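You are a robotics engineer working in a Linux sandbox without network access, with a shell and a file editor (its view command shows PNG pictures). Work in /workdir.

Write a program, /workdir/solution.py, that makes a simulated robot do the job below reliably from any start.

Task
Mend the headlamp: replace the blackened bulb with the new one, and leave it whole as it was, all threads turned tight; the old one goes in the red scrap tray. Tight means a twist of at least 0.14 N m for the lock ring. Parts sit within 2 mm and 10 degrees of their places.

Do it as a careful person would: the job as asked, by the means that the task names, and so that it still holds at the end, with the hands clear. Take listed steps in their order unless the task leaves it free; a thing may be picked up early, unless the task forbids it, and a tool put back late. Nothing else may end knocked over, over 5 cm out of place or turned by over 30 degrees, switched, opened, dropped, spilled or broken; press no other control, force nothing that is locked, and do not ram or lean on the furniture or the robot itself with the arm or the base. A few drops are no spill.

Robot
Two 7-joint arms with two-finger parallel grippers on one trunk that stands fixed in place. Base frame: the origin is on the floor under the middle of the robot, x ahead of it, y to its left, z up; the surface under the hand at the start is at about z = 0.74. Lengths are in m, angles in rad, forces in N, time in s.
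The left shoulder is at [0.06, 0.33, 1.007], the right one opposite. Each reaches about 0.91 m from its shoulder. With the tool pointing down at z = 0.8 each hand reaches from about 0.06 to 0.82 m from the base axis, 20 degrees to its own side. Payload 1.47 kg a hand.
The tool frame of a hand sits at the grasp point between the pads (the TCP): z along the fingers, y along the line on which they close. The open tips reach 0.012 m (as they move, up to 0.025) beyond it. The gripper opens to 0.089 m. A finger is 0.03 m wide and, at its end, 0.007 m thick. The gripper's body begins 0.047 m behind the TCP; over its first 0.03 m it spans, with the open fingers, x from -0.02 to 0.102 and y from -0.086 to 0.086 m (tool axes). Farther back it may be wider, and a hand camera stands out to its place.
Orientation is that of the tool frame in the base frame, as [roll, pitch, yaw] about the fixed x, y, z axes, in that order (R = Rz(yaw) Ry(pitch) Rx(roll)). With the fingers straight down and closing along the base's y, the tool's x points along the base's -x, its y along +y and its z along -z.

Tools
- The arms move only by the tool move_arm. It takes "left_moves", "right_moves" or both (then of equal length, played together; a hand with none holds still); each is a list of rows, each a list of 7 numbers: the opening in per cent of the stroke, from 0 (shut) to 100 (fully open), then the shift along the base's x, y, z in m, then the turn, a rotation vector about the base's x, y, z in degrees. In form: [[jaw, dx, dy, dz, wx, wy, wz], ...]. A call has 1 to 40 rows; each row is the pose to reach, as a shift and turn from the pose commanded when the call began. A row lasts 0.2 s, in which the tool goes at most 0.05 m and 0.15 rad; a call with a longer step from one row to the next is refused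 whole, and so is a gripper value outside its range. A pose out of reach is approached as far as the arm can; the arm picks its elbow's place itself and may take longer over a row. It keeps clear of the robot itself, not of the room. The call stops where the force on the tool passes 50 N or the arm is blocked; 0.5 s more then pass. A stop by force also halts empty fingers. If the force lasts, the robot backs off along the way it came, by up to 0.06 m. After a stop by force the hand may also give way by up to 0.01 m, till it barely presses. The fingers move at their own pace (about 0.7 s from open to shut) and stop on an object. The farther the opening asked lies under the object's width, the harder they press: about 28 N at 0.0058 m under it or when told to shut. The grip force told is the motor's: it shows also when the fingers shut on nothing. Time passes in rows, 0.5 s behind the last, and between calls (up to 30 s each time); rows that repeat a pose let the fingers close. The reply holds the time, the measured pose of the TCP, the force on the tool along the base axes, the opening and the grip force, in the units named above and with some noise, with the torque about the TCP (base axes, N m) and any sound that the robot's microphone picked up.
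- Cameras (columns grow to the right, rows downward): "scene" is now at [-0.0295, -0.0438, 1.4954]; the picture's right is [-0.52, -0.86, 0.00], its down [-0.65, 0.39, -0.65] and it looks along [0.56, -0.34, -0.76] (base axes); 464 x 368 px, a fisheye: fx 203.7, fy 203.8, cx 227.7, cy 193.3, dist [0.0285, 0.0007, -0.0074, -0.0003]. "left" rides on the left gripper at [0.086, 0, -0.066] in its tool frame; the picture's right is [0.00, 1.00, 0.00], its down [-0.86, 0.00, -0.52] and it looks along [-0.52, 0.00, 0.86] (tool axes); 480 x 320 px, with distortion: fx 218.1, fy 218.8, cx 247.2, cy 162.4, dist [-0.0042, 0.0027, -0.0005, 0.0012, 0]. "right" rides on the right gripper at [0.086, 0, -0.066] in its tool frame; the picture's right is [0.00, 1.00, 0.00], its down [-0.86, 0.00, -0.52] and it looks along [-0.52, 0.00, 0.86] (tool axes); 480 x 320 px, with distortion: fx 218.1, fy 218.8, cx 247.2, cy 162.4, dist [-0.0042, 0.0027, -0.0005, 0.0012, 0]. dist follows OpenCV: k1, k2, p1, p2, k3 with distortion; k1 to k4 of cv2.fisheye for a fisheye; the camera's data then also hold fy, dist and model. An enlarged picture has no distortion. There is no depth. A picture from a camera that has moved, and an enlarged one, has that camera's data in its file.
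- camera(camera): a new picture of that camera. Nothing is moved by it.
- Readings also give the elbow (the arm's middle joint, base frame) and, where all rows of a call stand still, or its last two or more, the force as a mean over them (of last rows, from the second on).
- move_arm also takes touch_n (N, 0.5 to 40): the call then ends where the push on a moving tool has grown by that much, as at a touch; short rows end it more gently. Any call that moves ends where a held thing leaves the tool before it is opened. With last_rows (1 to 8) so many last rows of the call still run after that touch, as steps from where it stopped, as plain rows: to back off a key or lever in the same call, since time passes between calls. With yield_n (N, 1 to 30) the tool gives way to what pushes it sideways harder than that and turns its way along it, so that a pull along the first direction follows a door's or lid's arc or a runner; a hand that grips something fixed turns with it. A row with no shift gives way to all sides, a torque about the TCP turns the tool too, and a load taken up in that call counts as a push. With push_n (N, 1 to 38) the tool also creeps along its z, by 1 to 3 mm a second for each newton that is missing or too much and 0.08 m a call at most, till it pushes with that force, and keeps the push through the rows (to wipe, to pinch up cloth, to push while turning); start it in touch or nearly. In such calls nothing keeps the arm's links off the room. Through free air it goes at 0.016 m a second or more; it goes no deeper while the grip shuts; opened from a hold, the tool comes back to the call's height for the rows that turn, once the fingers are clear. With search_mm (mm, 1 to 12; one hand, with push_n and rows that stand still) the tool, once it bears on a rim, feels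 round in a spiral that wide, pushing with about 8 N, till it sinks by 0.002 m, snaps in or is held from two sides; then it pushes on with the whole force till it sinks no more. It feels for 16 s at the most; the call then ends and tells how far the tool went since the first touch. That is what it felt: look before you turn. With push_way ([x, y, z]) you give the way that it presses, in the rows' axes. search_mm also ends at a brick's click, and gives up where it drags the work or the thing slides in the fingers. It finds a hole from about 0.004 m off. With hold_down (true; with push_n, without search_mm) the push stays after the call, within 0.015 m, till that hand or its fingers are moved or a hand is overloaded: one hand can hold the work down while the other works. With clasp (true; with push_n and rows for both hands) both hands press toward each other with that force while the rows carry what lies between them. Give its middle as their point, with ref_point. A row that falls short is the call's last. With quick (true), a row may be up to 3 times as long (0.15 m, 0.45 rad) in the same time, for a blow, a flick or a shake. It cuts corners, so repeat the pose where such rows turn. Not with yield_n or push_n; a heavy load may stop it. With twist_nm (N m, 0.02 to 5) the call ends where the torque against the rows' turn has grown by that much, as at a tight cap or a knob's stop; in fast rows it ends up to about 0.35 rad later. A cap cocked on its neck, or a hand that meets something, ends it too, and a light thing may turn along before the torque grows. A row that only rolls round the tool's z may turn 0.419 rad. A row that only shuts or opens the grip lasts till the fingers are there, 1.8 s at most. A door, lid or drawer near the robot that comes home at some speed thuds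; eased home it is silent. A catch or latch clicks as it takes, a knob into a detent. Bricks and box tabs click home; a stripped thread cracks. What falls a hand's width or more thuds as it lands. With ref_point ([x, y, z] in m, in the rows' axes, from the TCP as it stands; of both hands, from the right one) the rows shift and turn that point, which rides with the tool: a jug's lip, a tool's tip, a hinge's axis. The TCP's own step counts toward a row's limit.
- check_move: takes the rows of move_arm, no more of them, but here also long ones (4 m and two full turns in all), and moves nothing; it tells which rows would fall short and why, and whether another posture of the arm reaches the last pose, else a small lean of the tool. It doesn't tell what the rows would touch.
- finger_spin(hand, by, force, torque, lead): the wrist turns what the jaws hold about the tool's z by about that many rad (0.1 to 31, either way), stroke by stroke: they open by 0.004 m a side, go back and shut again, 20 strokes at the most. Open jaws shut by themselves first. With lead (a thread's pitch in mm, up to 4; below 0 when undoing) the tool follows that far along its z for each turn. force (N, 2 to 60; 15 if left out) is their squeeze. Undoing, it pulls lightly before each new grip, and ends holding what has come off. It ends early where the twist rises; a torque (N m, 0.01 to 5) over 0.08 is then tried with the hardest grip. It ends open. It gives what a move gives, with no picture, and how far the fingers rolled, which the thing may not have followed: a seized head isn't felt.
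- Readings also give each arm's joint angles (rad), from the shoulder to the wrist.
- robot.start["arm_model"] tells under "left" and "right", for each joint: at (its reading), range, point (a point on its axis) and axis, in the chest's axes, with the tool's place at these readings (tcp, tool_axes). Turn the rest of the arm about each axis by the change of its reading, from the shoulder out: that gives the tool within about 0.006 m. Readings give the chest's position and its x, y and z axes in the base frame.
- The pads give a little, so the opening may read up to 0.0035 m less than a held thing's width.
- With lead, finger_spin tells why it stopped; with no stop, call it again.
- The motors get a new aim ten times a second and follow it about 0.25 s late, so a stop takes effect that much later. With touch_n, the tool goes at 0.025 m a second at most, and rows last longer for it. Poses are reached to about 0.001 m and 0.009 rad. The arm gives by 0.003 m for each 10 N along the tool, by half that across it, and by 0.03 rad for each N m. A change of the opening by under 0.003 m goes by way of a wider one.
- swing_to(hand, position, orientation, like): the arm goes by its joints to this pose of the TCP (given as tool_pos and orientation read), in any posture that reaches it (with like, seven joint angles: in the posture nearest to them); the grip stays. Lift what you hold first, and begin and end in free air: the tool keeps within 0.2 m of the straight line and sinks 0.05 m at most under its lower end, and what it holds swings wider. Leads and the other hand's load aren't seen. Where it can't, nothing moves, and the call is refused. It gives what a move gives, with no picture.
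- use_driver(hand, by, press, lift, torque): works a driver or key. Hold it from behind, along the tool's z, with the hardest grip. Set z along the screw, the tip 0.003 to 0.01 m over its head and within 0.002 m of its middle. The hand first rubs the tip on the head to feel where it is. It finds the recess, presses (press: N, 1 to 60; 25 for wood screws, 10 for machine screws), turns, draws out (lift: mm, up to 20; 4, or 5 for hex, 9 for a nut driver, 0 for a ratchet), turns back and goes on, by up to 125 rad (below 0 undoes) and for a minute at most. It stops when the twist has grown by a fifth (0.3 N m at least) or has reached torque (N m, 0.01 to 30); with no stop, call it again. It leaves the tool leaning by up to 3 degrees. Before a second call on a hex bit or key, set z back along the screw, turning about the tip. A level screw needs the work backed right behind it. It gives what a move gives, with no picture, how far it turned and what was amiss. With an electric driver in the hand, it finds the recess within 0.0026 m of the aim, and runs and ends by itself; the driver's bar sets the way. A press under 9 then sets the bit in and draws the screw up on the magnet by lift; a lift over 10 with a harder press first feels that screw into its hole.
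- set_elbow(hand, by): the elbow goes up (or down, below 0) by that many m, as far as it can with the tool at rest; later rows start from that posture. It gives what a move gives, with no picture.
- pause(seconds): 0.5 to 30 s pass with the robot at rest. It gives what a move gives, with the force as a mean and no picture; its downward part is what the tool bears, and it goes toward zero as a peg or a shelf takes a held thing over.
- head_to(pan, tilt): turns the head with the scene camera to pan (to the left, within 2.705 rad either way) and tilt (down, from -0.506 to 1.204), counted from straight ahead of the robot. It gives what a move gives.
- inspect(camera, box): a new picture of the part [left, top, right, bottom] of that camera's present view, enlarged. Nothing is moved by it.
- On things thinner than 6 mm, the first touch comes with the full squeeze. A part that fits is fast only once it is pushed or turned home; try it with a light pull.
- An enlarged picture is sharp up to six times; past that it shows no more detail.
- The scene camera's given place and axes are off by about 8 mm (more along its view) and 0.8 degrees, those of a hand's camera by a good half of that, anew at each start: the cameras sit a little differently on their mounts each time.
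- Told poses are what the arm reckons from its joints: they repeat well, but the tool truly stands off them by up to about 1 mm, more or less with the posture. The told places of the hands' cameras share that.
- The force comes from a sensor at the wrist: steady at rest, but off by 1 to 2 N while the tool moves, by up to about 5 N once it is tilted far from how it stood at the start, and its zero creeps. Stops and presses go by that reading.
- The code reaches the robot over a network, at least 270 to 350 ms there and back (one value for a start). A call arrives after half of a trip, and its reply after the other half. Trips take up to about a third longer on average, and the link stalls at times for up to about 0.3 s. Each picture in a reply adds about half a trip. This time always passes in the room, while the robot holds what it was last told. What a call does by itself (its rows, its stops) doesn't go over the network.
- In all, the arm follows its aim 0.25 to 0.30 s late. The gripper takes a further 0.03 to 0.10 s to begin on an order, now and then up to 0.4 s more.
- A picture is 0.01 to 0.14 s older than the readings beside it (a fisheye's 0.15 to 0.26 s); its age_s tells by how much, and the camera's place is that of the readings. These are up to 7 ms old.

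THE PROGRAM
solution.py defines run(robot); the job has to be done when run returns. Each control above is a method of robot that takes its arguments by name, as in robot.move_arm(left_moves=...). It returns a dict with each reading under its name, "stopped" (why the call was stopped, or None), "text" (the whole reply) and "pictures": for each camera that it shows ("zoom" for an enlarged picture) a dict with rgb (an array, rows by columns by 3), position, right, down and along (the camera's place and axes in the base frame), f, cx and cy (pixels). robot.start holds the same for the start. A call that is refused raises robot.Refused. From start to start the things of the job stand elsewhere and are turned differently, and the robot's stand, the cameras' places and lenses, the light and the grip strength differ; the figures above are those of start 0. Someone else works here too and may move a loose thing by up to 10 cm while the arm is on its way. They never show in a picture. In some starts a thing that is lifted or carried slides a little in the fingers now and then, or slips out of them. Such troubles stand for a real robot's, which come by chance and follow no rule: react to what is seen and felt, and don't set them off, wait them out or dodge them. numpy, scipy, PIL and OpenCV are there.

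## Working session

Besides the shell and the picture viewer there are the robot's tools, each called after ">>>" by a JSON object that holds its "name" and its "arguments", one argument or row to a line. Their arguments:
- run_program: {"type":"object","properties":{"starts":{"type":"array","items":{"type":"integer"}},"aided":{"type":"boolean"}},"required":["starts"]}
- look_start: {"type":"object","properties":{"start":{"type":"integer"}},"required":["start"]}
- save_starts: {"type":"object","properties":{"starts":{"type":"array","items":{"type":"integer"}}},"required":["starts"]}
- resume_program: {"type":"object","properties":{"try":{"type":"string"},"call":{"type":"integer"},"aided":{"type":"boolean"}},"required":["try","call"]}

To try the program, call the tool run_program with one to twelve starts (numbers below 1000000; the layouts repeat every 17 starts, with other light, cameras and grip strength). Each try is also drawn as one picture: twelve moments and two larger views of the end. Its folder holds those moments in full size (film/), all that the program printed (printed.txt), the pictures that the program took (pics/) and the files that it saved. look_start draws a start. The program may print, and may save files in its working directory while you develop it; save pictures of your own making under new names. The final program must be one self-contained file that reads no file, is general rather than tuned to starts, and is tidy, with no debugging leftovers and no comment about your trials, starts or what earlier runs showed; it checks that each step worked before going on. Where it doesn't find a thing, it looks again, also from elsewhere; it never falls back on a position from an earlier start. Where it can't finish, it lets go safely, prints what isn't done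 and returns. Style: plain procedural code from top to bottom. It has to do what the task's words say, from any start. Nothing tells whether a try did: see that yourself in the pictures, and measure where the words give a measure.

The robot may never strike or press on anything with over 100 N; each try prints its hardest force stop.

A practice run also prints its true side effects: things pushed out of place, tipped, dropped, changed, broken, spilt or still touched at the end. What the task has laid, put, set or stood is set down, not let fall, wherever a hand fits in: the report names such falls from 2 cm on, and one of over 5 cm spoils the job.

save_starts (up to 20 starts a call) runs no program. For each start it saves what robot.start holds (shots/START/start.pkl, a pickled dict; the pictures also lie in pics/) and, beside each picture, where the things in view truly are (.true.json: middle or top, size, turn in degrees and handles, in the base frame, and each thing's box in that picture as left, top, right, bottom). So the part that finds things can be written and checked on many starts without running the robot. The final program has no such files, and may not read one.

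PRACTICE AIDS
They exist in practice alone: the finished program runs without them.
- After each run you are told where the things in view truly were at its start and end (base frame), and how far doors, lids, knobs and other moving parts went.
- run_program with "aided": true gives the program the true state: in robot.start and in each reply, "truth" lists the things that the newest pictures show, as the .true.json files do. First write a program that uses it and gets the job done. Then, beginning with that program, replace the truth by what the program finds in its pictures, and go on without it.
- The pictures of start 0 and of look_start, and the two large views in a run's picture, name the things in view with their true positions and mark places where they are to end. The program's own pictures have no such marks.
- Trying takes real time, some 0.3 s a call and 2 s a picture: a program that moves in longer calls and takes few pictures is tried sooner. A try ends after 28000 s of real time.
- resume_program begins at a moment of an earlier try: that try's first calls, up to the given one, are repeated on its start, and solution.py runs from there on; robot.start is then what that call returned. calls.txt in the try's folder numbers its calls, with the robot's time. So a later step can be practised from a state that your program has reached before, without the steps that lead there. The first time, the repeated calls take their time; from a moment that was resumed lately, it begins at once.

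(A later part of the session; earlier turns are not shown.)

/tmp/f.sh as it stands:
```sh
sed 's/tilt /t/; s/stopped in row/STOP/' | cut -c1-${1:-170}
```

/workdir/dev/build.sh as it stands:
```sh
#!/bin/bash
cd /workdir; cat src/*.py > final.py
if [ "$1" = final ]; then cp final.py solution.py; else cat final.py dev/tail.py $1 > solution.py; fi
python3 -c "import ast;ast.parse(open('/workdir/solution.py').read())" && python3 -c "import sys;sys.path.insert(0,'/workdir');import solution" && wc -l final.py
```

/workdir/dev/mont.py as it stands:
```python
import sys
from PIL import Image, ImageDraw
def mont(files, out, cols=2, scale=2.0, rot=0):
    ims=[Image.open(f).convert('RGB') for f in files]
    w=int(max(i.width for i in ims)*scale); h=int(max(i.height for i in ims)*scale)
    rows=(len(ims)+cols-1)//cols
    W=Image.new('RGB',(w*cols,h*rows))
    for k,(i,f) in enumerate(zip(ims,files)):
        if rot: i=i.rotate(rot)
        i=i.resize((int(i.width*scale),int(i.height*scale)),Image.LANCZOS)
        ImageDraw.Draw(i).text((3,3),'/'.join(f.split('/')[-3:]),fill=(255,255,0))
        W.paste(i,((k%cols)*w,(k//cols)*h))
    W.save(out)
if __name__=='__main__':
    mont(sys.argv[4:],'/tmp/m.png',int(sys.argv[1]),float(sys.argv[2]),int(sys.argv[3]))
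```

View /tmp/m.png

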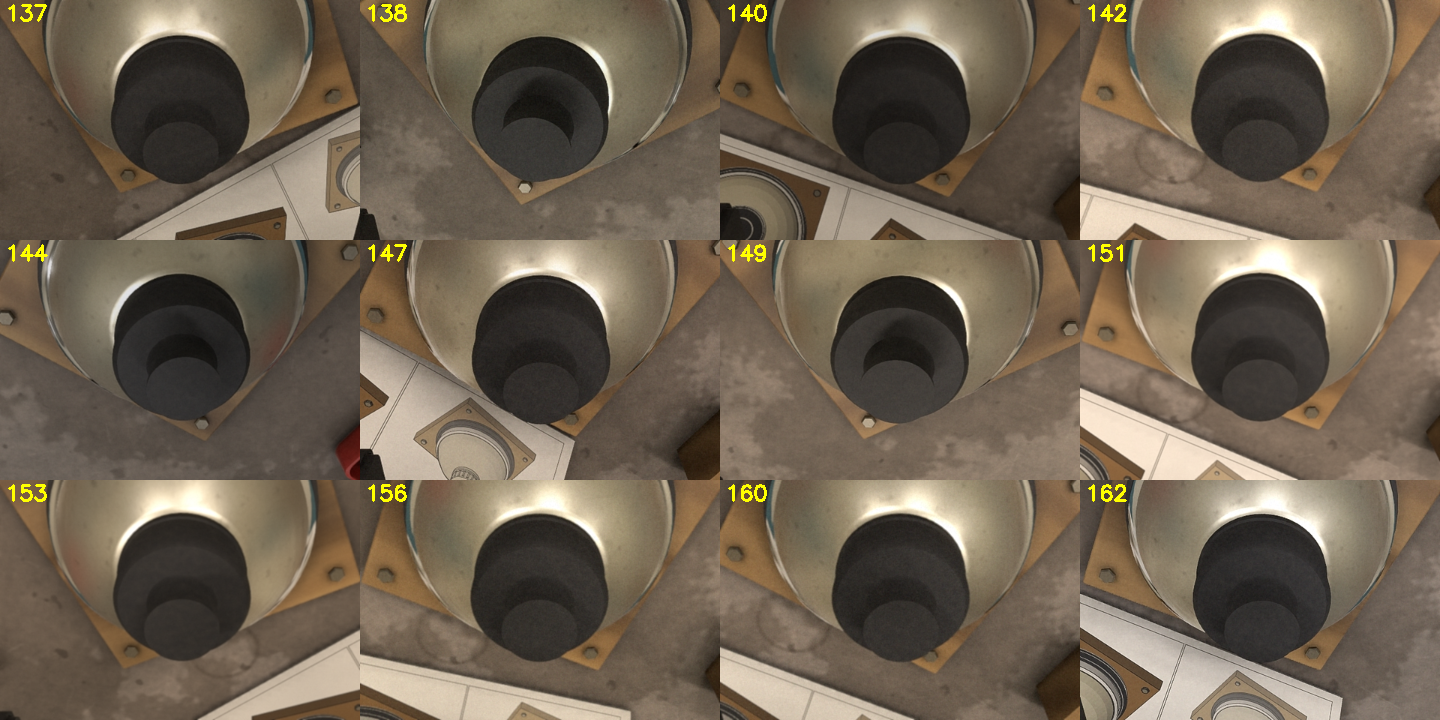

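View /workdir/runs/048_start149/film.png

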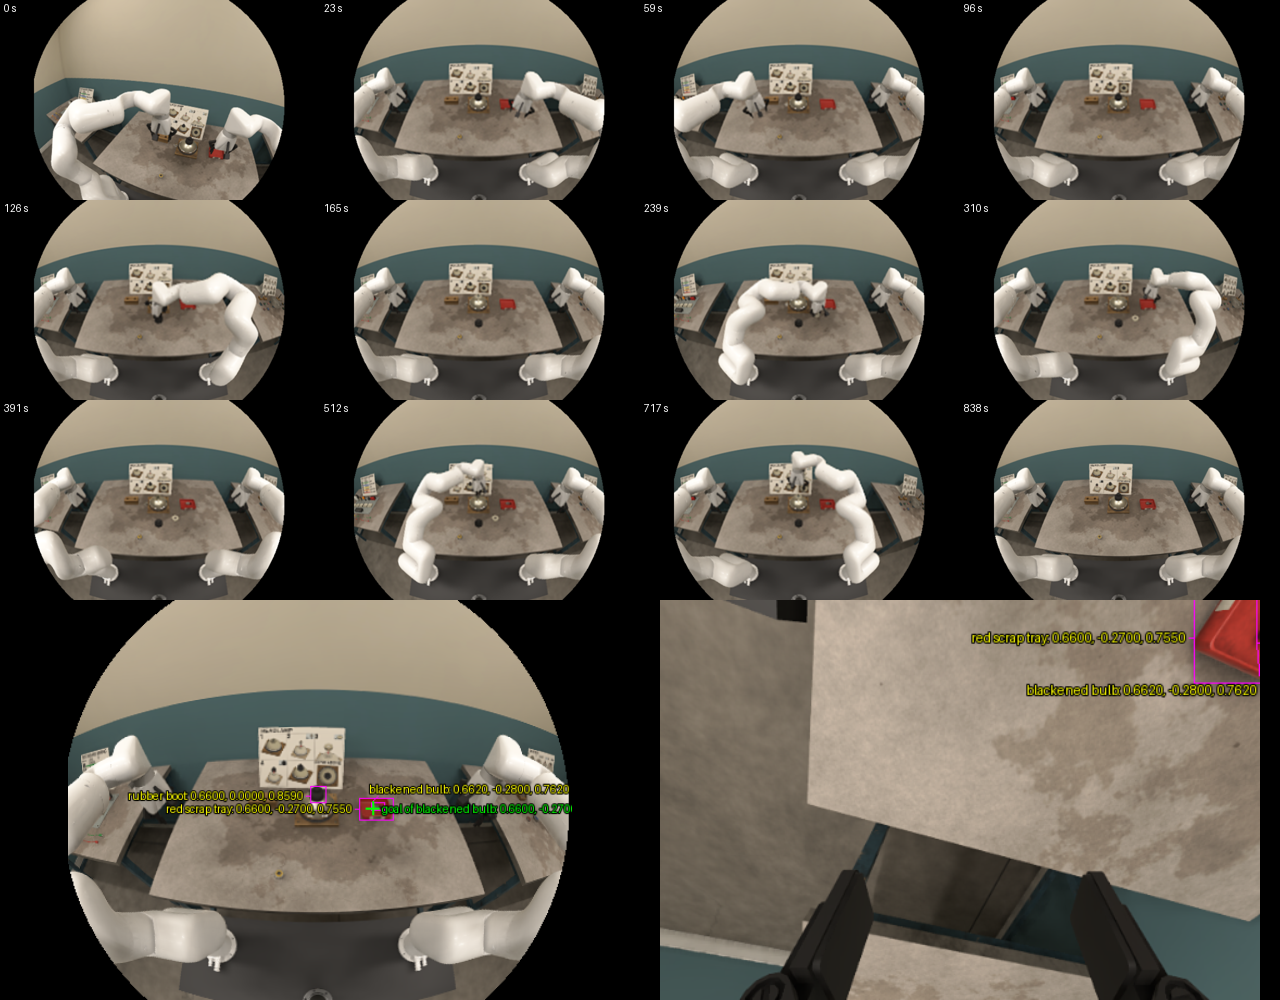

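>>> {"name": "run_program", "arguments": {
  "starts": [20417,31555,48213,57002,69871,70340,83119,94466,105123,216789,327450,438901]
}}

```text
start 20417: the program ran to its end; ended at 1119 s after 357 calls; force stops 0; side effects: none; picture: runs/049_start20417/film.png
truly, at the start (base frame, m): new bulb middle [0.558, -0.003, 0.764], turned 21.0 degrees; rubber boot middle [0.66, -0.05, 0.859], turned -90.0 degrees; scrap top [0.66, -0.32, 0.744], turned -90.0 degrees; yellow marked input gear middle [0.34, 0.09, 0.748], turned -102.0 degrees
truly, at the end (base frame, m): new bulb middle [0.558, -0.007, 0.764], turned 44.0 degrees; lock ring middle [0.469, 0.101, 0.747], turned -60.0 degrees; rubber boot middle [0.48, -0.139, 0.766], turned -80.0 degrees; blackened bulb middle [0.652, -0.317, 0.755], turned -28.0 degrees; scrap top [0.66, -0.32, 0.744], turned -90.0 degrees; red scrap tray middle [0.66, -0.32, 0.755], turned -90.0 degrees
Setback: the fingers did not close on the new bulb
Setback: the fingers did not close on the new bulb
Setback: the fingers did not close on the new bulb
Setback: the fingers did not close on the new bulb
Setback: the fingers did not close on the new bulb
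Setback: the fingers did not close on the new bulb
Setback: the fingers did not close on the new bulb
Setback: the fingers did not close on the new bulb
Setback: the fingers did not close on the new bulb
Setback: the fingers did not close on the new bulb
Stopped, as too many setbacks with the new bulb. Not done: new bulb into the socket, lock ring on and tight, boot on.

start 31555: the program ran to its end; ended at 765 s after 309 calls; force stops 0; side effects: none; picture: runs/049_start31555/film.png
truly, at the start (base frame, m): new bulb middle [0.707, 0.179, 0.775], turned 56.0 degrees; rubber boot middle [0.66, 0.05, 0.859], turned -90.0 degrees; scrap top [0.66, -0.22, 0.744], turned -90.0 degrees; yellow marked input gear middle [0.34, 0.19, 0.748], turned -102.0 degrees
truly, at the end (base frame, m): new bulb middle [0.657, 0.05, 0.842], turned -88.0 degrees; rubber boot middle [0.66, 0.05, 0.859], turned -90.0 degrees; scrap top [0.66, -0.22, 0.744], turned -90.0 degrees; yellow marked input gear middle [0.34, 0.19, 0.748], turned -102.0 degrees; bulb block middle [0.7, 0.3, 0.765], turned -90.0 degrees
The lamp is mended; the lock ring was turned to 0.22 N m.

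start 48213: the program ran to its end; ended at 861 s after 319 calls; force stops 0; side effects: none; picture: runs/049_start48213/film.png
truly, at the start (base frame, m): new bulb middle [0.677, 0.079, 0.775], turned 91.0 degrees; rubber boot middle [0.66, -0.05, 0.859], turned -90.0 degrees; scrap top [0.66, -0.32, 0.744], turned -90.0 degrees; yellow marked input gear middle [0.34, 0.09, 0.748], turned -102.0 degrees; red scrap tray middle [0.66, -0.32, 0.755], turned -90.0 degrees
truly, at the end (base frame, m): new bulb middle [0.657, -0.05, 0.842], turned -90.0 degrees; rubber boot middle [0.66, -0.05, 0.859], turned -90.0 degrees; blackened bulb middle [0.656, -0.316, 0.755], turned -27.0 degrees; scrap top [0.66, -0.32, 0.744], turned -90.0 degrees; red scrap tray middle [0.66, -0.32, 0.755], turned -90.0 degrees
The lamp is mended; the lock ring was turned to 0.21 N m.

start 57002: the program ran to its end; ended at 796 s after 302 calls; force stops 0; side effects: none; picture: runs/049_start57002/film.png
truly, at the start (base frame, m): new bulb middle [0.677, 0.079, 0.775], turned 91.0 degrees; rubber boot middle [0.66, -0.05, 0.859], turned -90.0 degrees; scrap top [0.66, -0.32, 0.744], turned -90.0 degrees; yellow marked input gear middle [0.34, 0.09, 0.748], turned -102.0 degrees; bulb block middle [0.7, 0.2, 0.765], turned -90.0 degrees
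truly, at the end (base frame, m): new bulb middle [0.657, -0.05, 0.842], turned -90.0 degrees; rubber boot middle [0.66, -0.05, 0.859], turned -90.0 degrees; blackened bulb middle [0.655, -0.315, 0.755], turned -27.0 degrees; scrap top [0.66, -0.32, 0.744], turned -90.0 degrees; red scrap tray middle [0.66, -0.32, 0.755], turned -90.0 degrees
The lamp is mended; the lock ring was turned to 0.19 N m.

start 69871: the program ran to its end; ended at 826 s after 326 calls; force stops 0; side effects: none; picture: runs/049_start69871/film.png
truly, at the start (base frame, m): new bulb middle [0.677, 0.079, 0.775], turned 91.0 degrees; rubber boot middle [0.66, -0.05, 0.859], turned -90.0 degrees; scrap top [0.66, -0.32, 0.744], turned -90.0 degrees; yellow marked input gear middle [0.34, 0.09, 0.748], turned -102.0 degrees; red scrap tray middle [0.66, -0.32, 0.755], turned -90.0 degrees
truly, at the end (base frame, m): new bulb middle [0.657, -0.05, 0.842], turned -90.0 degrees; rubber boot middle [0.66, -0.05, 0.859], turned -89.0 degrees; blackened bulb middle [0.656, -0.314, 0.755], turned -26.0 degrees; scrap top [0.66, -0.32, 0.744], turned -90.0 degrees; red scrap tray middle [0.66, -0.32, 0.755], turned -90.0 degrees
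The lamp is mended; the lock ring was turned to 0.21 N m.

start 70340: the program ran to its end; ended at 828 s after 314 calls; force stops 0; side effects: none; picture: runs/049_start70340/film.png
truly, at the start (base frame, m): new bulb middle [0.548, 0.167, 0.775], turned -153.0 degrees; rubber boot middle [0.66, 0.15, 0.859], turned -90.0 degrees; scrap top [0.66, -0.12, 0.744], turned -90.0 degrees; yellow marked input gear middle [0.34, 0.29, 0.748], turned -102.0 degrees; bulb block middle [0.7, 0.4, 0.765], turned -90.0 degrees
truly, at the end (base frame, m): new bulb middle [0.657, 0.15, 0.842], turned -90.0 degrees; rubber boot middle [0.66, 0.15, 0.859], turned -91.0 degrees; blackened bulb middle [0.662, -0.123, 0.755], turned -153.0 degrees; scrap top [0.66, -0.12, 0.744], turned -90.0 degrees; yellow marked input gear middle [0.34, 0.29, 0.748], turned -102.0 degrees; bulb block middle [0.7, 0.4, 0.765], turned -90.0 degrees
The lamp is mended; the lock ring was turned to 0.19 N m.

start 83119: the program ran to its end; ended at 842 s after 299 calls; force stops 0; side effects: none; picture: runs/049_start83119/film.png
truly, at the start (base frame, m): new bulb middle [0.479, 0.067, 0.775], turned -93.0 degrees; rubber boot middle [0.66, 0.05, 0.859], turned -90.0 degrees; scrap top [0.66, -0.22, 0.744], turned -90.0 degrees; red scrap tray middle [0.66, -0.22, 0.755], turned -90.0 degrees
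truly, at the end (base frame, m): rubber boot middle [0.66, 0.05, 0.859], turned -89.0 degrees; blackened bulb middle [0.66, -0.225, 0.755], turned -155.0 degrees; scrap top [0.66, -0.22, 0.744], turned -90.0 degrees; yellow marked input gear middle [0.34, 0.19, 0.748], turned -102.0 degrees; bulb block middle [0.7, 0.3, 0.765], turned -90.0 degrees
The lamp is mended; the lock ring was turned to 0.23 N m.

start 94466: the program ran to its end; ended at 772 s after 294 calls; force stops 0; side effects: none; picture: runs/049_start94466/film.png
truly, at the start (base frame, m): new bulb middle [0.509, 0.168, 0.775], turned 125.0 degrees; rubber boot middle [0.66, -0.05, 0.859], turned -90.0 degrees; scrap top [0.66, -0.32, 0.744], turned -90.0 degrees; yellow marked input gear middle [0.34, 0.09, 0.748], turned -102.0 degrees; red scrap tray middle [0.66, -0.32, 0.755], turned -90.0 degrees
truly, at the end (base frame, m): new bulb middle [0.657, -0.05, 0.842], turned -91.0 degrees; rubber boot middle [0.66, -0.05, 0.859], turned -90.0 degrees; blackened bulb middle [0.65, -0.319, 0.756], turned -29.0 degrees; scrap top [0.66, -0.32, 0.744], turned -90.0 degrees; red scrap tray middle [0.66, -0.32, 0.755], turned -90.0 degrees
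The lamp is mended; the lock ring was turned to 0.22 N m.

start 105123: the program ran to its end; ended at 803 s after 304 calls; force stops 0; side effects: none; picture: runs/049_start105123/film.png
truly, at the start (base frame, m): new bulb middle [0.695, 0.169, 0.775], turned 13.0 degrees; rubber boot middle [0.66, 0.05, 0.859], turned -90.0 degrees; scrap top [0.66, -0.22, 0.744], turned -90.0 degrees; yellow marked input gear middle [0.34, 0.19, 0.748], turned -102.0 degrees; red scrap tray middle [0.66, -0.22, 0.755], turned -90.0 degrees
truly, at the end (base frame, m): new bulb middle [0.657, 0.05, 0.842], turned -90.0 degrees; rubber boot middle [0.66, 0.05, 0.859], turned -90.0 degrees; blackened bulb middle [0.657, -0.224, 0.755], turned -156.0 degrees; scrap top [0.66, -0.22, 0.744], turned -90.0 degrees; yellow marked input gear middle [0.34, 0.19, 0.748], turned -102.0 degrees; bulb block middle [0.7, 0.3, 0.765], turned -90.0 degrees
The lamp is mended; the lock ring was turned to 0.19 N m.

start 216789: the program ran to its end; ended at 829 s after 323 calls; force stops 0; side effects: none; picture: runs/049_start216789/film.png
truly, at the start (base frame, m): new bulb middle [0.704, 0.083, 0.775], turned 157.0 degrees; rubber boot middle [0.66, -0.05, 0.859], turned -90.0 degrees; scrap top [0.66, -0.32, 0.744], turned -90.0 degrees; yellow marked input gear middle [0.34, 0.09, 0.748], turned -102.0 degrees; red scrap tray middle [0.66, -0.32, 0.755], turned -90.0 degrees
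truly, at the end (base frame, m): new bulb middle [0.657, -0.05, 0.842], turned -89.0 degrees; rubber boot middle [0.66, -0.05, 0.859], turned -90.0 degrees; blackened bulb middle [0.657, -0.317, 0.755], turned -31.0 degrees; scrap top [0.66, -0.32, 0.744], turned -90.0 degrees; red scrap tray middle [0.66, -0.32, 0.755], turned -90.0 degrees
The lamp is mended; the lock ring was turned to 0.20 N m.

start 327450: the program ran to its end; ended at 836 s after 323 calls; force stops 0; side effects: none; picture: runs/049_start327450/film.png
truly, at the start (base frame, m): new bulb middle [0.633, 0.107, 0.775], turned 171.0 degrees; rubber boot middle [0.66, 0.0, 0.859], turned -90.0 degrees; scrap top [0.66, -0.27, 0.744], turned -90.0 degrees; yellow marked input gear middle [0.34, 0.14, 0.748], turned -102.0 degrees; red scrap tray middle [0.66, -0.27, 0.755], turned -90.0 degrees
truly, at the end (base frame, m): new bulb middle [0.657, 0.0, 0.842], turned -90.0 degrees; rubber boot middle [0.66, 0.0, 0.859], turned -90.0 degrees; blackened bulb middle [0.662, -0.279, 0.762], turned -27.0 degrees; scrap top [0.66, -0.27, 0.744], turned -90.0 degrees; red scrap tray middle [0.66, -0.27, 0.755], turned -90.0 degrees
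The lamp is mended; the lock ring was turned to 0.22 N m.

start 438901: the program ran to its end; ended at 766 s after 306 calls; force stops 0; side effects: none; picture: runs/049_start438901/film.png
truly, at the start (base frame, m): new bulb middle [0.695, 0.17, 0.775], turned 13.0 degrees; rubber boot middle [0.66, 0.05, 0.859], turned -90.0 degrees; scrap top [0.66, -0.22, 0.744], turned -90.0 degrees; yellow marked input gear middle [0.34, 0.19, 0.748], turned -102.0 degrees; red scrap tray middle [0.66, -0.22, 0.755], turned -90.0 degrees; bulb block middle [0.7, 0.3, 0.765], turned -90.0 degrees
truly, at the end (base frame, m): new bulb middle [0.657, 0.05, 0.842], turned -91.0 degrees; rubber boot middle [0.66, 0.05, 0.859], turned -89.0 degrees; blackened bulb middle [0.658, -0.225, 0.755], turned -157.0 degrees; scrap top [0.66, -0.22, 0.744], turned -90.0 degrees; yellow marked input gear middle [0.34, 0.19, 0.748], turned -102.0 degrees; bulb block middle [0.7, 0.3, 0.765], turned -90.0 degrees
The lamp is mended; the lock ring was turned to 0.24 N m.
```

```bash
cd /workdir; dev/build.sh; cat runs/049_start20417/calls.txt | tail -30 | head -5
```

```text
1473 final.py
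328 1029.7 s inspect
329 1031.8 s move_arm
330 1034.7 s move_arm
331 1036.2 s move_arm
332 1037.9 s move_arm
```

>>> {"name": "run_program", "arguments": {
  "starts": [20417]
}}

```text
start 20417: the program ran to its end; ended at 1011 s after 363 calls; force stops 1, the hardest at 50 N; side effects: none; picture: runs/050_start20417/film.png
truly, at the start (base frame, m): new bulb middle [0.558, -0.003, 0.764], turned 21.0 degrees; rubber boot middle [0.66, -0.05, 0.859], turned -90.0 degrees; scrap top [0.66, -0.32, 0.744], turned -90.0 degrees; yellow marked input gear middle [0.34, 0.09, 0.748], turned -102.0 degrees
truly, at the end (base frame, m): new bulb middle [0.657, -0.05, 0.842], turned -89.0 degrees; rubber boot middle [0.66, -0.05, 0.859], turned -92.0 degrees; blackened bulb middle [0.657, -0.317, 0.755], turned -30.0 degrees; scrap top [0.66, -0.32, 0.744], turned -90.0 degrees; red scrap tray middle [0.66, -0.32, 0.755], turned -90.0 degrees
Setback: the fingers did not close on the new bulb
The lamp is mended; the lock ring was turned to 0.21 N m.
```

```bash
cd /workdir; n=$(grep -n "> plan new bulb" runs/050_start20417/log.txt | head -1 | cut -d: -f1); grep "LOCATE bulb" runs/050_start20417/log.txt | head -1 | /tmp/f.sh 200; tail -n +$n runs/050_start20417/log.txt | head -62 | /tmp/f.sh 200; grep -n "STOP\|stopped" runs/050_start20417/log.txt | grep -v touch_n | grep -v twist_nm | /tmp/f.sh 300
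```

```text
  75.8 c49 LOCATE bulb 60 3 [573.7 -10.9 763.6] t7.0@-36 yaw 25.1 sup 0.16  7.4s
 440.1 c169 > plan new bulb
 440.1 c169   plan right tool [558.7  -4.2 786.2] t24.1@168 yaw -28.0 slant 75 w 34 goal [393.1 -25.7 760.7] tilt 79.0@-140 yaw 160.0 20.1s
 440.1 c169 > grasp right new bulb
 462.4 c170     r 2  [ 670.6 -337.1  859. ] t0.3@-77 yaw 121.0 q3 -25 q5 17 q6 59 q7 48 roll 238 st 544 w 50.2 F [ 0.2  0.1 -0.5] Mz 0.000   
 464.5 c171     r 3  [ 660.3 -336.9  862.3] t0.3@-77 yaw 121.0 q3 -25 q5 16 q6 58 q7 48 roll 238 st 535 w 50.2 F [ 0.3  0.3 -0.7] Mz 0.000   
 472.6 c172     r 36  [520.1 -15.9 862.6] t24.0@168 yaw -27.8 q3 7 q5 -38 q6 34 q7 -84 roll 62 st 424 w 50.2 F [ 0.3 -0.1 -0.4] Mz 0.000   
 474.4 c173     r 4  [543.3  -0.4 822.7] t24.1@168 yaw -27.9 q3 5 q5 -41 q6 32 q7 -81 roll 62 st 447 w 50.2 F [ 0.4  0.1 -0.6] Mz -0.020   
 474.4 c174 LOCATE bulb 1 1 [564.9  -5.5 770.5] t52.2@-32 yaw -83.8 sup 0.59 moved [-0.2  0.1  0. ] [-0.1  0.3 -0.2] 0.4s
 476.8 c175     r 3  [543.2  -0.4 822.7] t24.1@168 yaw -28.4 q3 5 q5 -41 q6 32 q7 -81 roll 63 st 448 w 50.2 F [ 0.1  0.  -0.6] Mz 0.000   
 479.8 c176     r 7 {'touch_n': 8} [558.2  -4.2 787. ] t23.5@168 yaw -27.9 q3 2 q5 -41 q6 28 q7 -81 roll 61 st 457 w 50.2 F [ 0.1  0.1 -0.5] Mz -0.010   
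 481.3 c177     r 3  [558.4  -4.9 786.1] t23.8@167 yaw -28.2 q3 1 q5 -42 q6 28 q7 -80 roll 61 st 457 w 50.2 F [ 0.1  0.2 -0.6] Mz -0.020   
 483.0 c178     r 2  [557.7  -3.  789.8] t23.9@167 yaw -28.1 q3 2 q5 -42 q6 29 q7 -80 roll 61 st 458 w 29.0 F [-3.   0.3  6. ] Mz -0.060   
 483.0 c178 !! grasp the fingers did not close on the new bulb
 483.0 c178 > recover right
 484.9 c179     r 2  [557.3  -3.3 789.6] t23.7@167 yaw -28.2 q3 2 q5 -42 q6 29 q7 -80 roll 61 st 458 w 44.9 F [ 0.2  0.1 -0.6] Mz -0.010   
 486.8 c180     r 5  [546.5  -1.7 814. ] t23.7@167 yaw -28.2 q3 3 q5 -40 q6 31 q7 -81 roll 62 st 451 w 44.9 F [ 0.5  0.5 -0.6] Mz -0.030   
 486.8 c180 > find new bulb
 486.8 c180 > examine new bulb True
 489.2 c181     r 7  [557.2  -7.4 897.8] t0.2@173 yaw -18.7 q3 18 q5 -10 q6 61 q7 -122 roll 52 st 534 w 44.9 F [ 0.4  0.1 -0.4] Mz 0.000   
 490.9 c182     r 2  [557.3  -7.5 897.7] t0.2@133 yaw -18.7 q3 18 q5 -10 q6 61 q7 -122 roll 52 st 535 w 88.8 F [ 0.6  0.4 -0.6] Mz 0.000   
 496.3 c185     r 16  [615.4  21.2 889.1] t0.2@93 yaw -114.6 q3 2 q5 -1 q6 69 q7 -32 roll 147 st 596 w 88.8 F [ 0.4  0.3 -0.6] Mz 0.000   
 501.6 c188     r 16  [599.4 -18.9 895.9] t0.2@-147 yaw 152.0 q3 -17 q5 10 q6 64 q7 52 roll 238 st 562 w 88.8 F [ 0.5  0.1 -0.4] Mz 0.000   
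 501.6 c190 LOCATE body 1 3 [575.6  -8.  766.9] t4.4@-39 yaw -0.0 sup 0.16  0.6s
 501.6 c190 LOCATE bulb 60 3 [575.   -7.8 764.5] t4.0@-6 yaw -54.4 sup 0.12  11.4s
 501.6 c190 LOCATE body 196 3 [563.2  -2.4 770.2] t52.1@-24 yaw -2.9 sup 0.39  14.1s
 501.6 c190 LOCATE bulb 60 3 [563.3  -2.3 770.3] t52.3@-24 yaw -81.2 sup 0.44  11.0s
 501.6 c190 > plan new bulb
 501.6 c190   plan right tool [580.2  -8.  799.4] t18.0@-9 yaw -29.1 slant 35 w 18 goal [660.  -51.  851.9] tilt 0.0@0 yaw -120.1 7.1s
 501.6 c190 > grasp right new bulb
 534.7 c191     r 2  [599.4 -18.8 895.9] t0.2@-148 yaw 151.6 q3 -17 q5 10 q6 64 q7 52 roll 238 st 562 w 33.7 F [ 0.6  0.4 -0.2] Mz 0.000   
 536.5 c192     r 3  [596.1 -20.9 895.8] t0.2@-148 yaw 151.6 q3 -17 q5 10 q6 64 q7 52 roll 238 st 558 w 33.7 F [ 0.5  0.3 -0.6] Mz 0.000   
 543.6 c193     r 31  [578.3 -17.7 857.1] t18.0@-10 yaw -28.9 q3 19 q5 -2 q6 81 q7 -120 roll 60 st 600 w 33.7 F [ 0.7  0.2 -0.1] Mz 0.010   
 545.1 c194     r 3  [591.9 -11.  837.8] t17.9@-9 yaw -29.1 q3 18 q5 -3 q6 82 q7 -120 roll 60 st 613 w 33.7 F [ 0.4  0.1 -0.2] Mz 0.000   
 545.1 c195 LOCATE bulb 1 1 [563.   -2.4 770.3] t52.6@-24 yaw -81.2 sup 0.50 moved [-0.3 -0.   0.1] [ 0.4  0.2 -0.1] 0.4s
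 547.6 c196     r 3  [593.3  -9.9 837.1] t18.3@-11 yaw -29.5 q3 18 q5 -3 q6 82 q7 -120 roll 60 st 614 w 33.7 F [0.5 0.3 0. ] Mz 0.010   
 550.5 c197     r 8 {'touch_n': 8} [579.4  -7.7 799.2] t18.3@-10 yaw -29.0 q3 19 q5 -3 q6 75 q7 -120 roll 61 st 599 w 33.7 F [ 0.2  0.4 -0.4] Mz 0.030   
 552.0 c198     r 3  [580.8  -8.9 799.5] t18.5@-12 yaw -29.4 q3 19 q5 -3 q6 75 q7 -120 roll 61 st 599 w 33.7 F [ 0.4  0.3 -0.3] Mz 0.020   
 553.7 c199     r 2  [580.6  -8.7 799.5] t18.5@-12 yaw -29.4 q3 19 q5 -3 q6 75 q7 -120 roll 61 st 599 w 18.2 F [-0.3  0.8  0.1] Mz 0.040   
 553.7 c199 > lift right 20
 556.4 c200     r 9 {'touch_n': 20} [580.7  -9.4 811.8] t18.5@-12 yaw -29.4 q3 19 q5 -3 q6 76 q7 -120 roll 61 st 599 w 18.2 F [ 0.7  0.  -0.4] Mz 0.000   
 558.5 c201     r 6  [580.1  -8.6 857.8] t18.5@-12 yaw -29.4 q3 20 q5 -2 q6 82 q7 -119 roll 61 st 605 w 18.2 F [ 0.5  0.3 -0.6] Mz 0.020   
 561.3 c202     r 7  [512.1 -50.4 957.9] t18.4@-12 yaw -29.4 q3 23 q5 3 q6 84 q7 -120 roll 61 st 555 w 18.2 F [ 0.5  0.3 -0.7] Mz 0.020   
 565.2 c203     r 15  [629.5 -52.2 957.7] t34.9@110 yaw -70.0 q3 4 q5 -36 q6 89 q7 -66 roll 96 st 610 w 18.2 F [ 0.1  0.  -0.8] Mz -0.010   
 566.9 c204     r 4  [655.9 -40.6 941.5] t34.7@111 yaw -70.2 q3 3 q5 -36 q6 92 q7 -69 roll 96 st 632 w 18.2 F [-0.1 -0.2 -0.7] Mz 0.010   
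 566.9 c204 > measure_in_hand right
 566.9 c205 LOCATE bulb 8 1 [660.2 -51.8 909.7] t0.8@-50 yaw -120.5 sup 0.52 moved [-0.  -0.1  0.7] [ 0.6  0.7 -0.3] 1.9s
 566.9 c205   in hand [ -8.3  -0.1 -32.9] t35.5@1 yaw -50.2
 566.9 c206 LOCATE socket 1 1 [660.8 -51.6 852.4] t0.0@-3 yaw 179.6 sup 0.71 moved [ 0.8 -0.6 -0.1] [ 0.   0.  -0.2] 0.3s
 566.9 c206 > lower right 5
 571.7 c207     r 3  [656.2 -40.  938.3] t35.4@111 yaw -70.3 q3 3 q5 -36 q6 91 q7 -68 roll 96 st 631 w 18.2 F [ 0.1  0.  -0.9] Mz -0.010   
 574.6 c208     r 9 {'touch_n': 7} [656.9 -39.6 897.9] t35.4@111 yaw -70.3 q3 3 q5 -36 q6 86 q7 -65 roll 96 st 624 w 18.2 F [ 0.1  0.  -0.9] Mz -0.010   
 576.1 c209     r 3  [655.9 -40.6 898.1] t35.3@111 yaw -70.2 q3 3 q5 -36 q6 86 q7 -65 roll 96 st 622 w 18.2 F [ 0.1  0.  -0.7] Mz 0.000   
 580.0 c210     r 27 {'touch_n': 5} [655.6 -40.1 888.7] t35.6@111 yaw -70.0 q3 3 q5 -36 q6 85 q7 -64 roll 96 st 621 w 18.2 F [0.2 0.2 0.1] Mz 0.010 STOP 15 (right hand): the force on the tool changed 
 580.0 c210   over 5.3
 580.0 c210 > measure_in_hand right
 580.0 c211 LOCATE bulb 8 1 [660.2 -51.5 857.1] t0.7@-85 yaw -120.0 sup 0.49 moved [-0.   0.2  0. ] [0.8 0.  0.2] 2.3s
 580.0 c211   in hand [ -8.4  -0.1 -32.8] t36.2@1 yaw -50.1
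 580.0 c211 > release right
 584.4 c212     r 2  [655.6 -40.  888.7] t35.6@111 yaw -70.0 q3 3 q5 -36 q6 85 q7 -64 roll 96 st 621 w 33.7 F [-0.1  0.1 -0.4] Mz 0.020   
 586.8 c213     r 7  [647.5 -18.4 920.9] t35.6@111 yaw -70.0 q3 3 q5 -36 q6 92 q7 -66 roll 98 st 634 w 33.7 F [ 0.4 -0.1 -0.4] Mz -0.040   
 586.8 c213 > find new bulb
 586.8 c213 > examine new bulb False
289: 685.0 c239     r 5 {'push_n': 8, 'push_way': [0, 0, -1], 'search_mm': 2} [661.6 -48.2 882.7] t1.8@53 yaw -130.4 q3 7 q5 -6 q6 72 q7 -21 roll 155 st 608 w 18.2 F [-0.1  0.1  0.1] Mz 0.010 STOP 5 (right hand): it sank and bears again, or is held from two sides; the commanded pose is now the measu
313: 734.7 c257     r 5 {'push_n': 8, 'push_way': [0, 0, -1], 'search_mm': 2} [660.8 -49.9 879.3] t1.1@53 yaw -131.3 q3 7 q5 -6 q6 70 q7 -21 roll 156 st 603 w 18.2 F [-0.2  1.7  1.1] Mz -0.010 STOP 5 (right hand): the force on the tool passed its limit at 50 N (the readings are from after the stop);
```

```bash
cd /workdir; sed -n 248,325p runs/050_start20417/log.txt | sed -E 's/q3 .* st [0-9]+//' | /tmp/f.sh 190
```

```text
 580.0 c211   in hand [ -8.4  -0.1 -32.8] t36.2@1 yaw -50.1
 580.0 c211 > release right
 584.4 c212     r 2  [655.6 -40.  888.7] t35.6@111 yaw -70.0  w 33.7 F [-0.1  0.1 -0.4] Mz 0.020   
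 586.8 c213     r 7  [647.5 -18.4 920.9] t35.6@111 yaw -70.0  w 33.7 F [ 0.4 -0.1 -0.4] Mz -0.040   
 586.8 c213 > find new bulb
 586.8 c213 > examine new bulb False
 590.7 c214     r 14  [638.6 -42.7 993.1] t0.2@127 yaw -25.2  w 33.7 F [ 0.5  0.6 -0.2] Mz 0.000   
 592.4 c215     r 2  [638.7 -42.6 993. ] t0.2@127 yaw -25.2  w 88.4 F [ 0.3  0.5 -0.2] Mz 0.000   
 597.2 c217     r 16  [666.3 -34.3 993.9] t3.0@-160 yaw -119.9  w 88.4 F [0.  0.5 0. ] Mz 0.000   
 601.9 c219     r 16  [674.1 -66.7 993.7] t3.2@-163 yaw 145.0  w 88.4 F [ 0.4  0.7 -0.6] Mz 0.000   
 601.9 c220 LOCATE body 5 3 [659.9 -50.9 855.4] t0.2@93 yaw -0.0 sup 0.44  2.5s
 601.9 c220 LOCATE bulb 60 3 [659.9 -50.8 855.6] t0.2@9 yaw -119.7 sup 0.48  10.7s
 601.9 c220 > plan new bulb
 601.9 c220   plan right tool [660.  -50.8 882.6] t0.2@9 yaw -69.7 slant 0 w 18 goal [660.  -51.  851.9] tilt 0.0@0 yaw 179.9 13.3s
 601.9 c220 > grasp right new bulb
 630.8 c221     r 2  [674.1 -66.7 993.7] t3.1@-161 yaw 145.0  w 34.3 F [ 0.   0.3 -0.4] Mz 0.000   
 636.6 c222     r 24  [659.4 -51.1 922.2] t0.5@1 yaw -70.1  w 34.3 F [ 0.3  0.7 -0.4] Mz 0.010   
 636.6 c223 LOCATE bulb 1 1 [659.7 -50.7 855.7] t0.4@-8 yaw -119.6 sup 0.54 moved [-0.2  0.2  0.1] [0.1 0.2 0.1] 0.4s
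 639.1 c224     r 3  [660.5 -50.2 922.4] t0.5@1 yaw -69.6  w 34.3 F [ 0.3  0.7 -0.2] Mz 0.000   
 642.0 c225     r 7 {'touch_n': 8} [659.9 -51.1 883.2] t0.1@20 yaw -69.6  w 34.3 F [ 0.3  0.2 -0.5] Mz 0.000   
 643.5 c226     r 3  [660.3 -49.9 882.5] t0.5@-4 yaw -69.5  w 34.3 F [ 0.3  0.3 -0.1] Mz 0.000   
 645.0 c227     r 2  [660.4 -50.1 882.9] t0.5@-5 yaw -69.6  w 18.2 F [0.6 0.5 0.8] Mz 0.000   
 645.0 c227 > lift right 20
 647.8 c228     r 9 {'touch_n': 20} [659.4 -50.2 894.4] t0.5@-5 yaw -69.6  w 18.2 F [ 0.1  0.4 -0.8] Mz 0.000   
 649.9 c229     r 6  [660.4 -50.4 941. ] t0.5@-5 yaw -69.6  w 18.2 F [ 0.2  0.3 -0.6] Mz 0.000   
 653.1 c230     r 11  [661.6 -51.1 936.7] t0.3@-20 yaw -129.8  w 18.2 F [ 0.1  0.5 -0.6] Mz 0.000   
 653.1 c230 > measure_in_hand right
 653.1 c231 LOCATE bulb 8 1 [660.1 -52.9 908.3] t1.4@-109 yaw -179.7 sup 0.54 moved [-0.6 -2.  -1.2] [ 1.4 -0.7  0.1] 1.8s
 653.1 c231   in hand [  2.3   0.1 -28.4] t1.5@7 yaw -49.9
 653.1 c232 LOCATE socket 1 1 [659.6 -51.1 852.1] t0.0@101 yaw -180.0 sup 0.71 moved [-0.4 -0.  -0.4] [-0.  -0.   0.2] 0.2s
 653.1 c232 > lower right 5
 657.7 c233     r 3  [660.5 -48.4 934.5] t1.5@78 yaw -130.3  w 18.2 F [ 0.4  0.4 -0.5] Mz 0.000   
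 660.6 c234     r 9 {'touch_n': 7} [661.7 -49.4 893.9] t1.2@49 yaw -129.8  w 18.2 F [ 0.4  0.7 -0.1] Mz 0.010   
 662.1 c235     r 3  [661.7 -48.3 896. ] t1.6@61 yaw -130.3  w 18.2 F [ 0.2  0.3 -0.6] Mz 0.000   
 666.7 c236     r 29 {'touch_n': 5} [661.4 -48.  883.2] t1.6@61 yaw -130.3  w 18.2 F [0.  0.4 0.3] Mz 0.000 STOP 18 (right hand): the force on the tool changed by as much as was asked; the c
 666.7 c236   over 3.3
 666.7 c236 > measure_in_hand right
 666.7 c237 LOCATE bulb 8 1 [659.5 -50.8 854.6] t0.1@-172 yaw 179.9 sup 0.64 moved [-0.1 -0.2 -0.2] [ 0.2 -0.1  0.1] 2.3s
 666.7 c237   in hand [  2.6   0.2 -28.7] t1.7@8 yaw -49.8
 670.7 c238     r 1 {'twist_nm': 0.05} [661.5 -47.9 883.2] t1.6@61 yaw -130.3  w 18.2 F [ 0.1  0.6 -0.2] Mz 0.010   
 670.7 c238 > feel_in right 8 2
 685.0 c239     r 5 {'push_n': 8, 'push_way': [0, 0, -1], 'search_mm': 2} [661.6 -48.2 882.7] t1.8@53 yaw -130.4  w 18.2 F [-0.1  0.1  0.1] Mz 0.010 STOP 5 (right hand): it sank and bears ag
 685.0 c239 > bear right 1
 686.5 c240     r 3  [661.6 -48.2 882.7] t1.9@52 yaw -130.4  w 18.2 F [-0.1 -0.2 -0.2] Mz 0.010   
 688.0 c241     r 3  [661.7 -48.2 882.6] t1.8@53 yaw -130.4  w 18.2 F [-0.3 -0.2  1.8] Mz 0.010   
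 689.5 c242     r 3  [661.7 -48.2 882.6] t1.8@53 yaw -130.4  w 18.2 F [-0.2 -0.1  2.2] Mz 0.010   
 691.0 c243     r 3  [661.6 -48.2 882.7] t1.8@53 yaw -130.4  w 18.2 F [-0.1  0.3  0.3] Mz 0.000   
 691.0 c243   -> True
 692.5 c244     r 3 {'twist_nm': 0.05} [661.8 -48.1 882.7] t1.9@58 yaw -128.0  w 18.2 F [-0.3 -1.  -0.1] Mz 0.000   
 692.5 c244 > feel_in right 8 2
 710.1 c245     r 5 {'push_n': 8, 'push_way': [0, 0, -1], 'search_mm': 2} [660.5 -49.7 882.5] t0.5@110 yaw -126.2  w 18.2 F [2.1 0.2 6.6] Mz -0.020   
 710.1 c245 > bear right 1
 711.7 c246     r 3  [660.4 -49.8 882.5] t0.5@110 yaw -126.2  w 18.2 F [2.5 0.6 5.5] Mz -0.020   
 713.2 c247     r 3  [659.9 -50.  882.5] t0.6@90 yaw -126.2  w 18.2 F [ 0.7 -0.5  4. ] Mz 0.000   
 714.7 c248     r 3  [659.8 -49.9 882.5] t0.6@86 yaw -126.2  w 18.2 F [1.1 0.  3.4] Mz -0.010   
 716.1 c249     r 3  [659.1 -49.9 882.6] t0.6@86 yaw -126.2  w 18.2 F [1.1 0.3 2.5] Mz -0.010   
 717.7 c250     r 3  [659.1 -49.9 882.6] t0.6@86 yaw -126.1  w 18.2 F [0.9 0.3 2.5] Mz -0.010   
 719.2 c251     r 3  [659.  -50.  882.6] t0.7@72 yaw -126.1  w 18.2 F [0.4 1.1 2.1] Mz 0.000   
 720.7 c252     r 3  [659.  -50.1 882.6] t0.7@72 yaw -126.1  w 18.2 F [0.4 1.1 2.4] Mz 0.000   
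 722.3 c253     r 3  [659.  -50.4 882.6] t0.7@70 yaw -126.2  w 18.2 F [0.5 1.7 2.1] Mz 0.010   
 723.9 c254     r 3  [659.2 -50.6 882.5] t0.7@70 yaw -126.2  w 18.2 F [0.7 1.9 2.2] Mz 0.010   
 725.5 c255     r 3  [659.2 -50.6 882.5] t0.7@70 yaw -126.2  w 18.2 F [0.8 2.  2. ] Mz 0.010   
 725.5 c255   -> False
 727.6 c256     r 6 {'twist_nm': 0.05} [659.7 -51.3 882.6] t0.6@81 yaw -131.2  w 18.2 F [2.  2.4 2. ] Mz 0.000   
 727.6 c256 > feel_in right 8 2
 734.7 c257     r 5 {'push_n': 8, 'push_way': [0, 0, -1], 'search_mm': 2} [660.8 -49.9 879.3] t1.1@53 yaw -131.3  w 18.2 F [-0.2  1.7  1.1] Mz -0.010 STOP 5 (right hand): the force on the to
 734.7 c257 > bear right 1
 734.7 c257   -> True
 734.7 c257 > release right
 736.2 c258     r 2  [660.9 -49.6 879.2] t1.3@58 yaw -131.3  w 33.7 F [ 0.   0.7 -0.2] Mz 0.010   
 738.3 c259     r 6  [661.4 -48.5 919.4] t1.3@58 yaw -131.3  w 33.7 F [ 0.1  0.5 -0.3] Mz 0.000   
 738.3 c259 > find new bulb
 738.3 c259 > examine new bulb False
 742.3 c260     r 15  [672.7 -68.3 986.8] t3.1@-154 yaw 144.9  w 33.7 F [ 0.2  0.7 -0.4] Mz 0.000   
 744.1 c261     r 2  [672.7 -68.3 986.6] t3.1@-154 yaw 144.9  w 88.8 F [ 0.1  0.7 -0.5] Mz 0.000   
 748.9 c263     r 16  [663.6 -35.4 987.5] t3.4@-161 yaw -120.1  w 88.8 F [ 0.3  0.6 -0.4] Mz 0.000   
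 753.8 c265     r 17  [638.6 -42.8 986.8] t0.3@105 yaw -25.3  w 88.8 F [ 0.   0.9 -0.3] Mz 0.000   
 753.8 c266 LOCATE body 4 3 [659.8 -50.8 851.4] t0.5@-35 yaw 0.0 sup 0.51  1.9s
```

```bash
cd /workdir; for r in runs/0{29,31,35,39,46,50}_start*; do s=${r##*start}; if [ $((s%17)) = 0 ]; then echo == $r; grep -A1 "> plan new bulb" $r/log.txt | grep "  plan " | /tmp/f.sh 170; grep -h Setback $r/printed.txt | sort | uniq -c; fi; done; grep -l "passed its limit" runs/0*/log.txt
```

```text
== runs/029_start51
== runs/031_start51
 388.3 c155   plan right tool [558.7  -2.9 786. ] t24.2@168 yaw -27.4 slant 75 w 37 goal [499.6  70.6 760.7] tilt 79.0@-100 yaw -160.0 24.5s
 468.1 c187   plan right tool [494.7  43.  769.1] t54.5@-99 yaw -95.0 slant 25 w 18 goal [659.7 -48.9 853.3] tilt 0.0@0 yaw -129.9 9.8s
 564.8 c216   plan right tool [661.  -48.7 884.6] t0.0@6 yaw -80.4 slant 0 w 18 goal [659.7 -48.9 853.3] tilt 0.0@0 yaw -179.9 7.5s
== runs/035_start68
 383.6 c158   plan right tool [562.2  -4.9 786.5] t14.4@178 yaw -27.2 slant 65 w 37 goal [499.6  70.6 760.7] tilt 79.0@-100 yaw -160.0 31.6s
 462.7 c191   plan right tool [492.9  42.5 769. ] t54.6@-102 yaw -98.3 slant 25 w 18 goal [660.  -50.  852.9] tilt 0.0@0 yaw -129.7 22.0s
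 559.6 c222   plan right tool [660.  -50.  883.8] t0.1@67 yaw -110.3 slant 0 w 18 goal [660.  -50.  852.9] tilt 0.0@0 yaw -179.7 6.9s
== runs/039_start102
 426.5 c175   plan right tool [559.5  -4.1 786.8] t24.0@167 yaw -28.0 slant 75 w 37 goal [383.1 -35.7 760.7] tilt 79.0@-140 yaw 160.0 16.9s
 500.3 c204   plan left tool [360.5 -49.7 773.6] t27.0@-164 yaw 45.2 slant 55 w 18 goal [659.9 -50.6 853.8] tilt 0.0@0 yaw 180.0 13.1s
 602.2 c237   plan right tool [659.9 -50.9 885.3] t1.5@-100 yaw -119.9 slant 8 w 18 goal [659.9 -50.6 853.8] tilt 0.0@0 yaw 180.0 10.9s
== runs/039_start85
 429.2 c175   plan right tool [558.7  -3.3 786. ] t24.1@167 yaw -27.5 slant 75 w 37 goal [383.1 -35.7 760.7] tilt 79.0@-140 yaw 160.0 21.9s
 481.7 c196   plan right tool [578.9 -10.8 799.7] t17.1@-26 yaw -29.3 slant 35 w 18 goal [659.5 -50.  851.8] tilt 0.0@0 yaw -119.4 13.7s
 582.2 c230   plan right tool [659.9 -50.3 883.4] t0.2@53 yaw -70.2 slant 0 w 18 goal [659.5 -50.  851.8] tilt 0.0@0 yaw -179.4 21.2s
      1 Setback: the fingers did not close on the new bulb
== runs/046_start119
 453.8 c175   plan right tool [559.8  -2.9 786.8] t24.1@168 yaw -27.6 slant 75 w 34 goal [ 491.4 -250.9  760.7] tilt 79.0@-160 yaw 140.0 71.6s
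 542.1 c204   plan left tool [ 466.  -255.9  773.9] t27.1@175 yaw 24.8 slant 55 w 18 goal [660.5 -49.3 853.4] tilt 0.0@0 yaw -179.8 22.9s
 651.1 c235   plan right tool [661.2 -47.9 884.6] t0.1@-144 yaw -128.9 slant 0 w 18 goal [660.5 -49.3 853.4] tilt 0.0@0 yaw -179.8 41.0s
== runs/046_start136
 427.4 c161   plan right tool [559.3  -3.3 786.4] t24.1@168 yaw -27.7 slant 75 w 34 goal [491.4  70.9 760.7] tilt 79.0@160 yaw 100.0 61.5s
 522.7 c196   plan right tool [464.6  82.7 770.3] t54.1@158 yaw 161.6 slant 25 w 18 goal [660.3 -49.7 853.4] tilt 0.0@0 yaw -129.6 33.7s
 647.8 c241   plan right tool [661.1 -49.9 883.8] t0.2@82 yaw -80.2 slant 0 w 18 goal [660.3 -49.7 853.4] tilt 0.0@0 yaw -179.6 22.3s
      1 Setback: the boot does not stay on
      1 Setback: the ring is no longer where it was
== runs/050_start20417
 440.1 c169   plan right tool [558.7  -4.2 786.2] t24.1@168 yaw -28.0 slant 75 w 34 goal [393.1 -25.7 760.7] tilt 79.0@-140 yaw 160.0 20.1s
 501.6 c190   plan right tool [580.2  -8.  799.4] t18.0@-9 yaw -29.1 slant 35 w 18 goal [660.  -51.  851.9] tilt 0.0@0 yaw -120.1 7.1s
 601.9 c220   plan right tool [660.  -50.8 882.6] t0.2@9 yaw -69.7 slant 0 w 18 goal [660.  -51.  851.9] tilt 0.0@0 yaw 179.9 13.3s
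      1 Setback: the fingers did not close on the new bulb
runs/050_start20417/log.txt
```

```bash
cd /workdir; for f in runs/0[345]*/log.txt; do python3 - $f <<'E'
import sys,re
L=open(sys.argv[1]).read().split('\n')
for i,l in enumerate(L):
    if re.search(r'  plan .* w 3[47] goal',l):
        for k in range(i,min(len(L),i+40)):
            if '> lift' in L[k] or '!! grasp' in L[k]:
                m=re.search(r' w (\S+) F (\[.*?\])',L[k-1]); 
                ws=[re.search(r' w (\S+) F',x).group(1) for x in L[k:k+7] if re.search(r' w (\S+) F',x)]
                print(sys.argv[1][5:-8],m and m.groups(),L[k][13:40],ws[:4]); break
E
done
```

```text
031_start51 ('34.8', '[-0.3 -0.9  3. ]')  lift right 20 ['34.8', '34.8', '34.8']
035_start68 ('34.9', '[0.2 0.2 0.1]')  lift right 20 ['34.9', '34.9', '34.9']
039_start102 ('34.5', '[ 0.3 -0.3  2.6]')  lift right 20 ['34.5', '34.5', '34.5']
039_start85 ('29.3', '[-3.5 -1.1  6.2]') ! grasp the fingers did not ['44.8', '44.8', '44.8']
046_start119 ('34.7', '[ 0.1 -1.   0.8]')  lift right 20 ['34.7', '34.7', '34.7']
046_start136 ('34.7', '[-0.4 -0.1 -0.4]')  lift right 20 ['34.7', '34.7', '34.7']
050_start20417 ('29.0', '[-3.   0.3  6. ]') ! grasp the fingers did not ['44.9', '44.9', '44.9']
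```

```bash
cd /workdir; ls runs/049_start20417/pics/*zoom.png | tail -22 | tr '\n' ' '; python3 dev/mont.py 4 0.75 0 $(ls runs/049_start20417/pics/*zoom.png | tail -8) runs/050_start20417/fit_174_bulb.jpg runs/050_start20417/fit_195_bulb.jpg
```

```text
runs/049_start20417/pics/334_zoom.png runs/049_start20417/pics/343_zoom.png runs/049_start20417/pics/344_zoom.png runs/049_start20417/pics/346_zoom.png runs/049_start20417/pics/347_zoom.png runs/049_start20417/pics/349_zoom.png runs/049_start20417/pics/350_zoom.png runs/049_start20417/pics/354_zoom.png runs/049_start20417/pics/365_zoom.png runs/049_start20417/pics/366_zoom.png runs/049_start20417/pics/368_zoom.png runs/049_start20417/pics/369_zoom.png runs/049_start20417/pics/371_zoom.png runs/049_start20417/pics/372_zoom.png runs/049_start20417/pics/376_zoom.png runs/049_start20417/pics/385_zoom.png runs/049_start20417/pics/386_zoom.png runs/049_start20417/pics/388_zoom.png runs/049_start20417/pics/389_zoom.png runs/049_start20417/pics/391_zoom.png runs/049_start20417/pics/392_zoom.png runs/049_start20417/pics/396_zoom.png 
```

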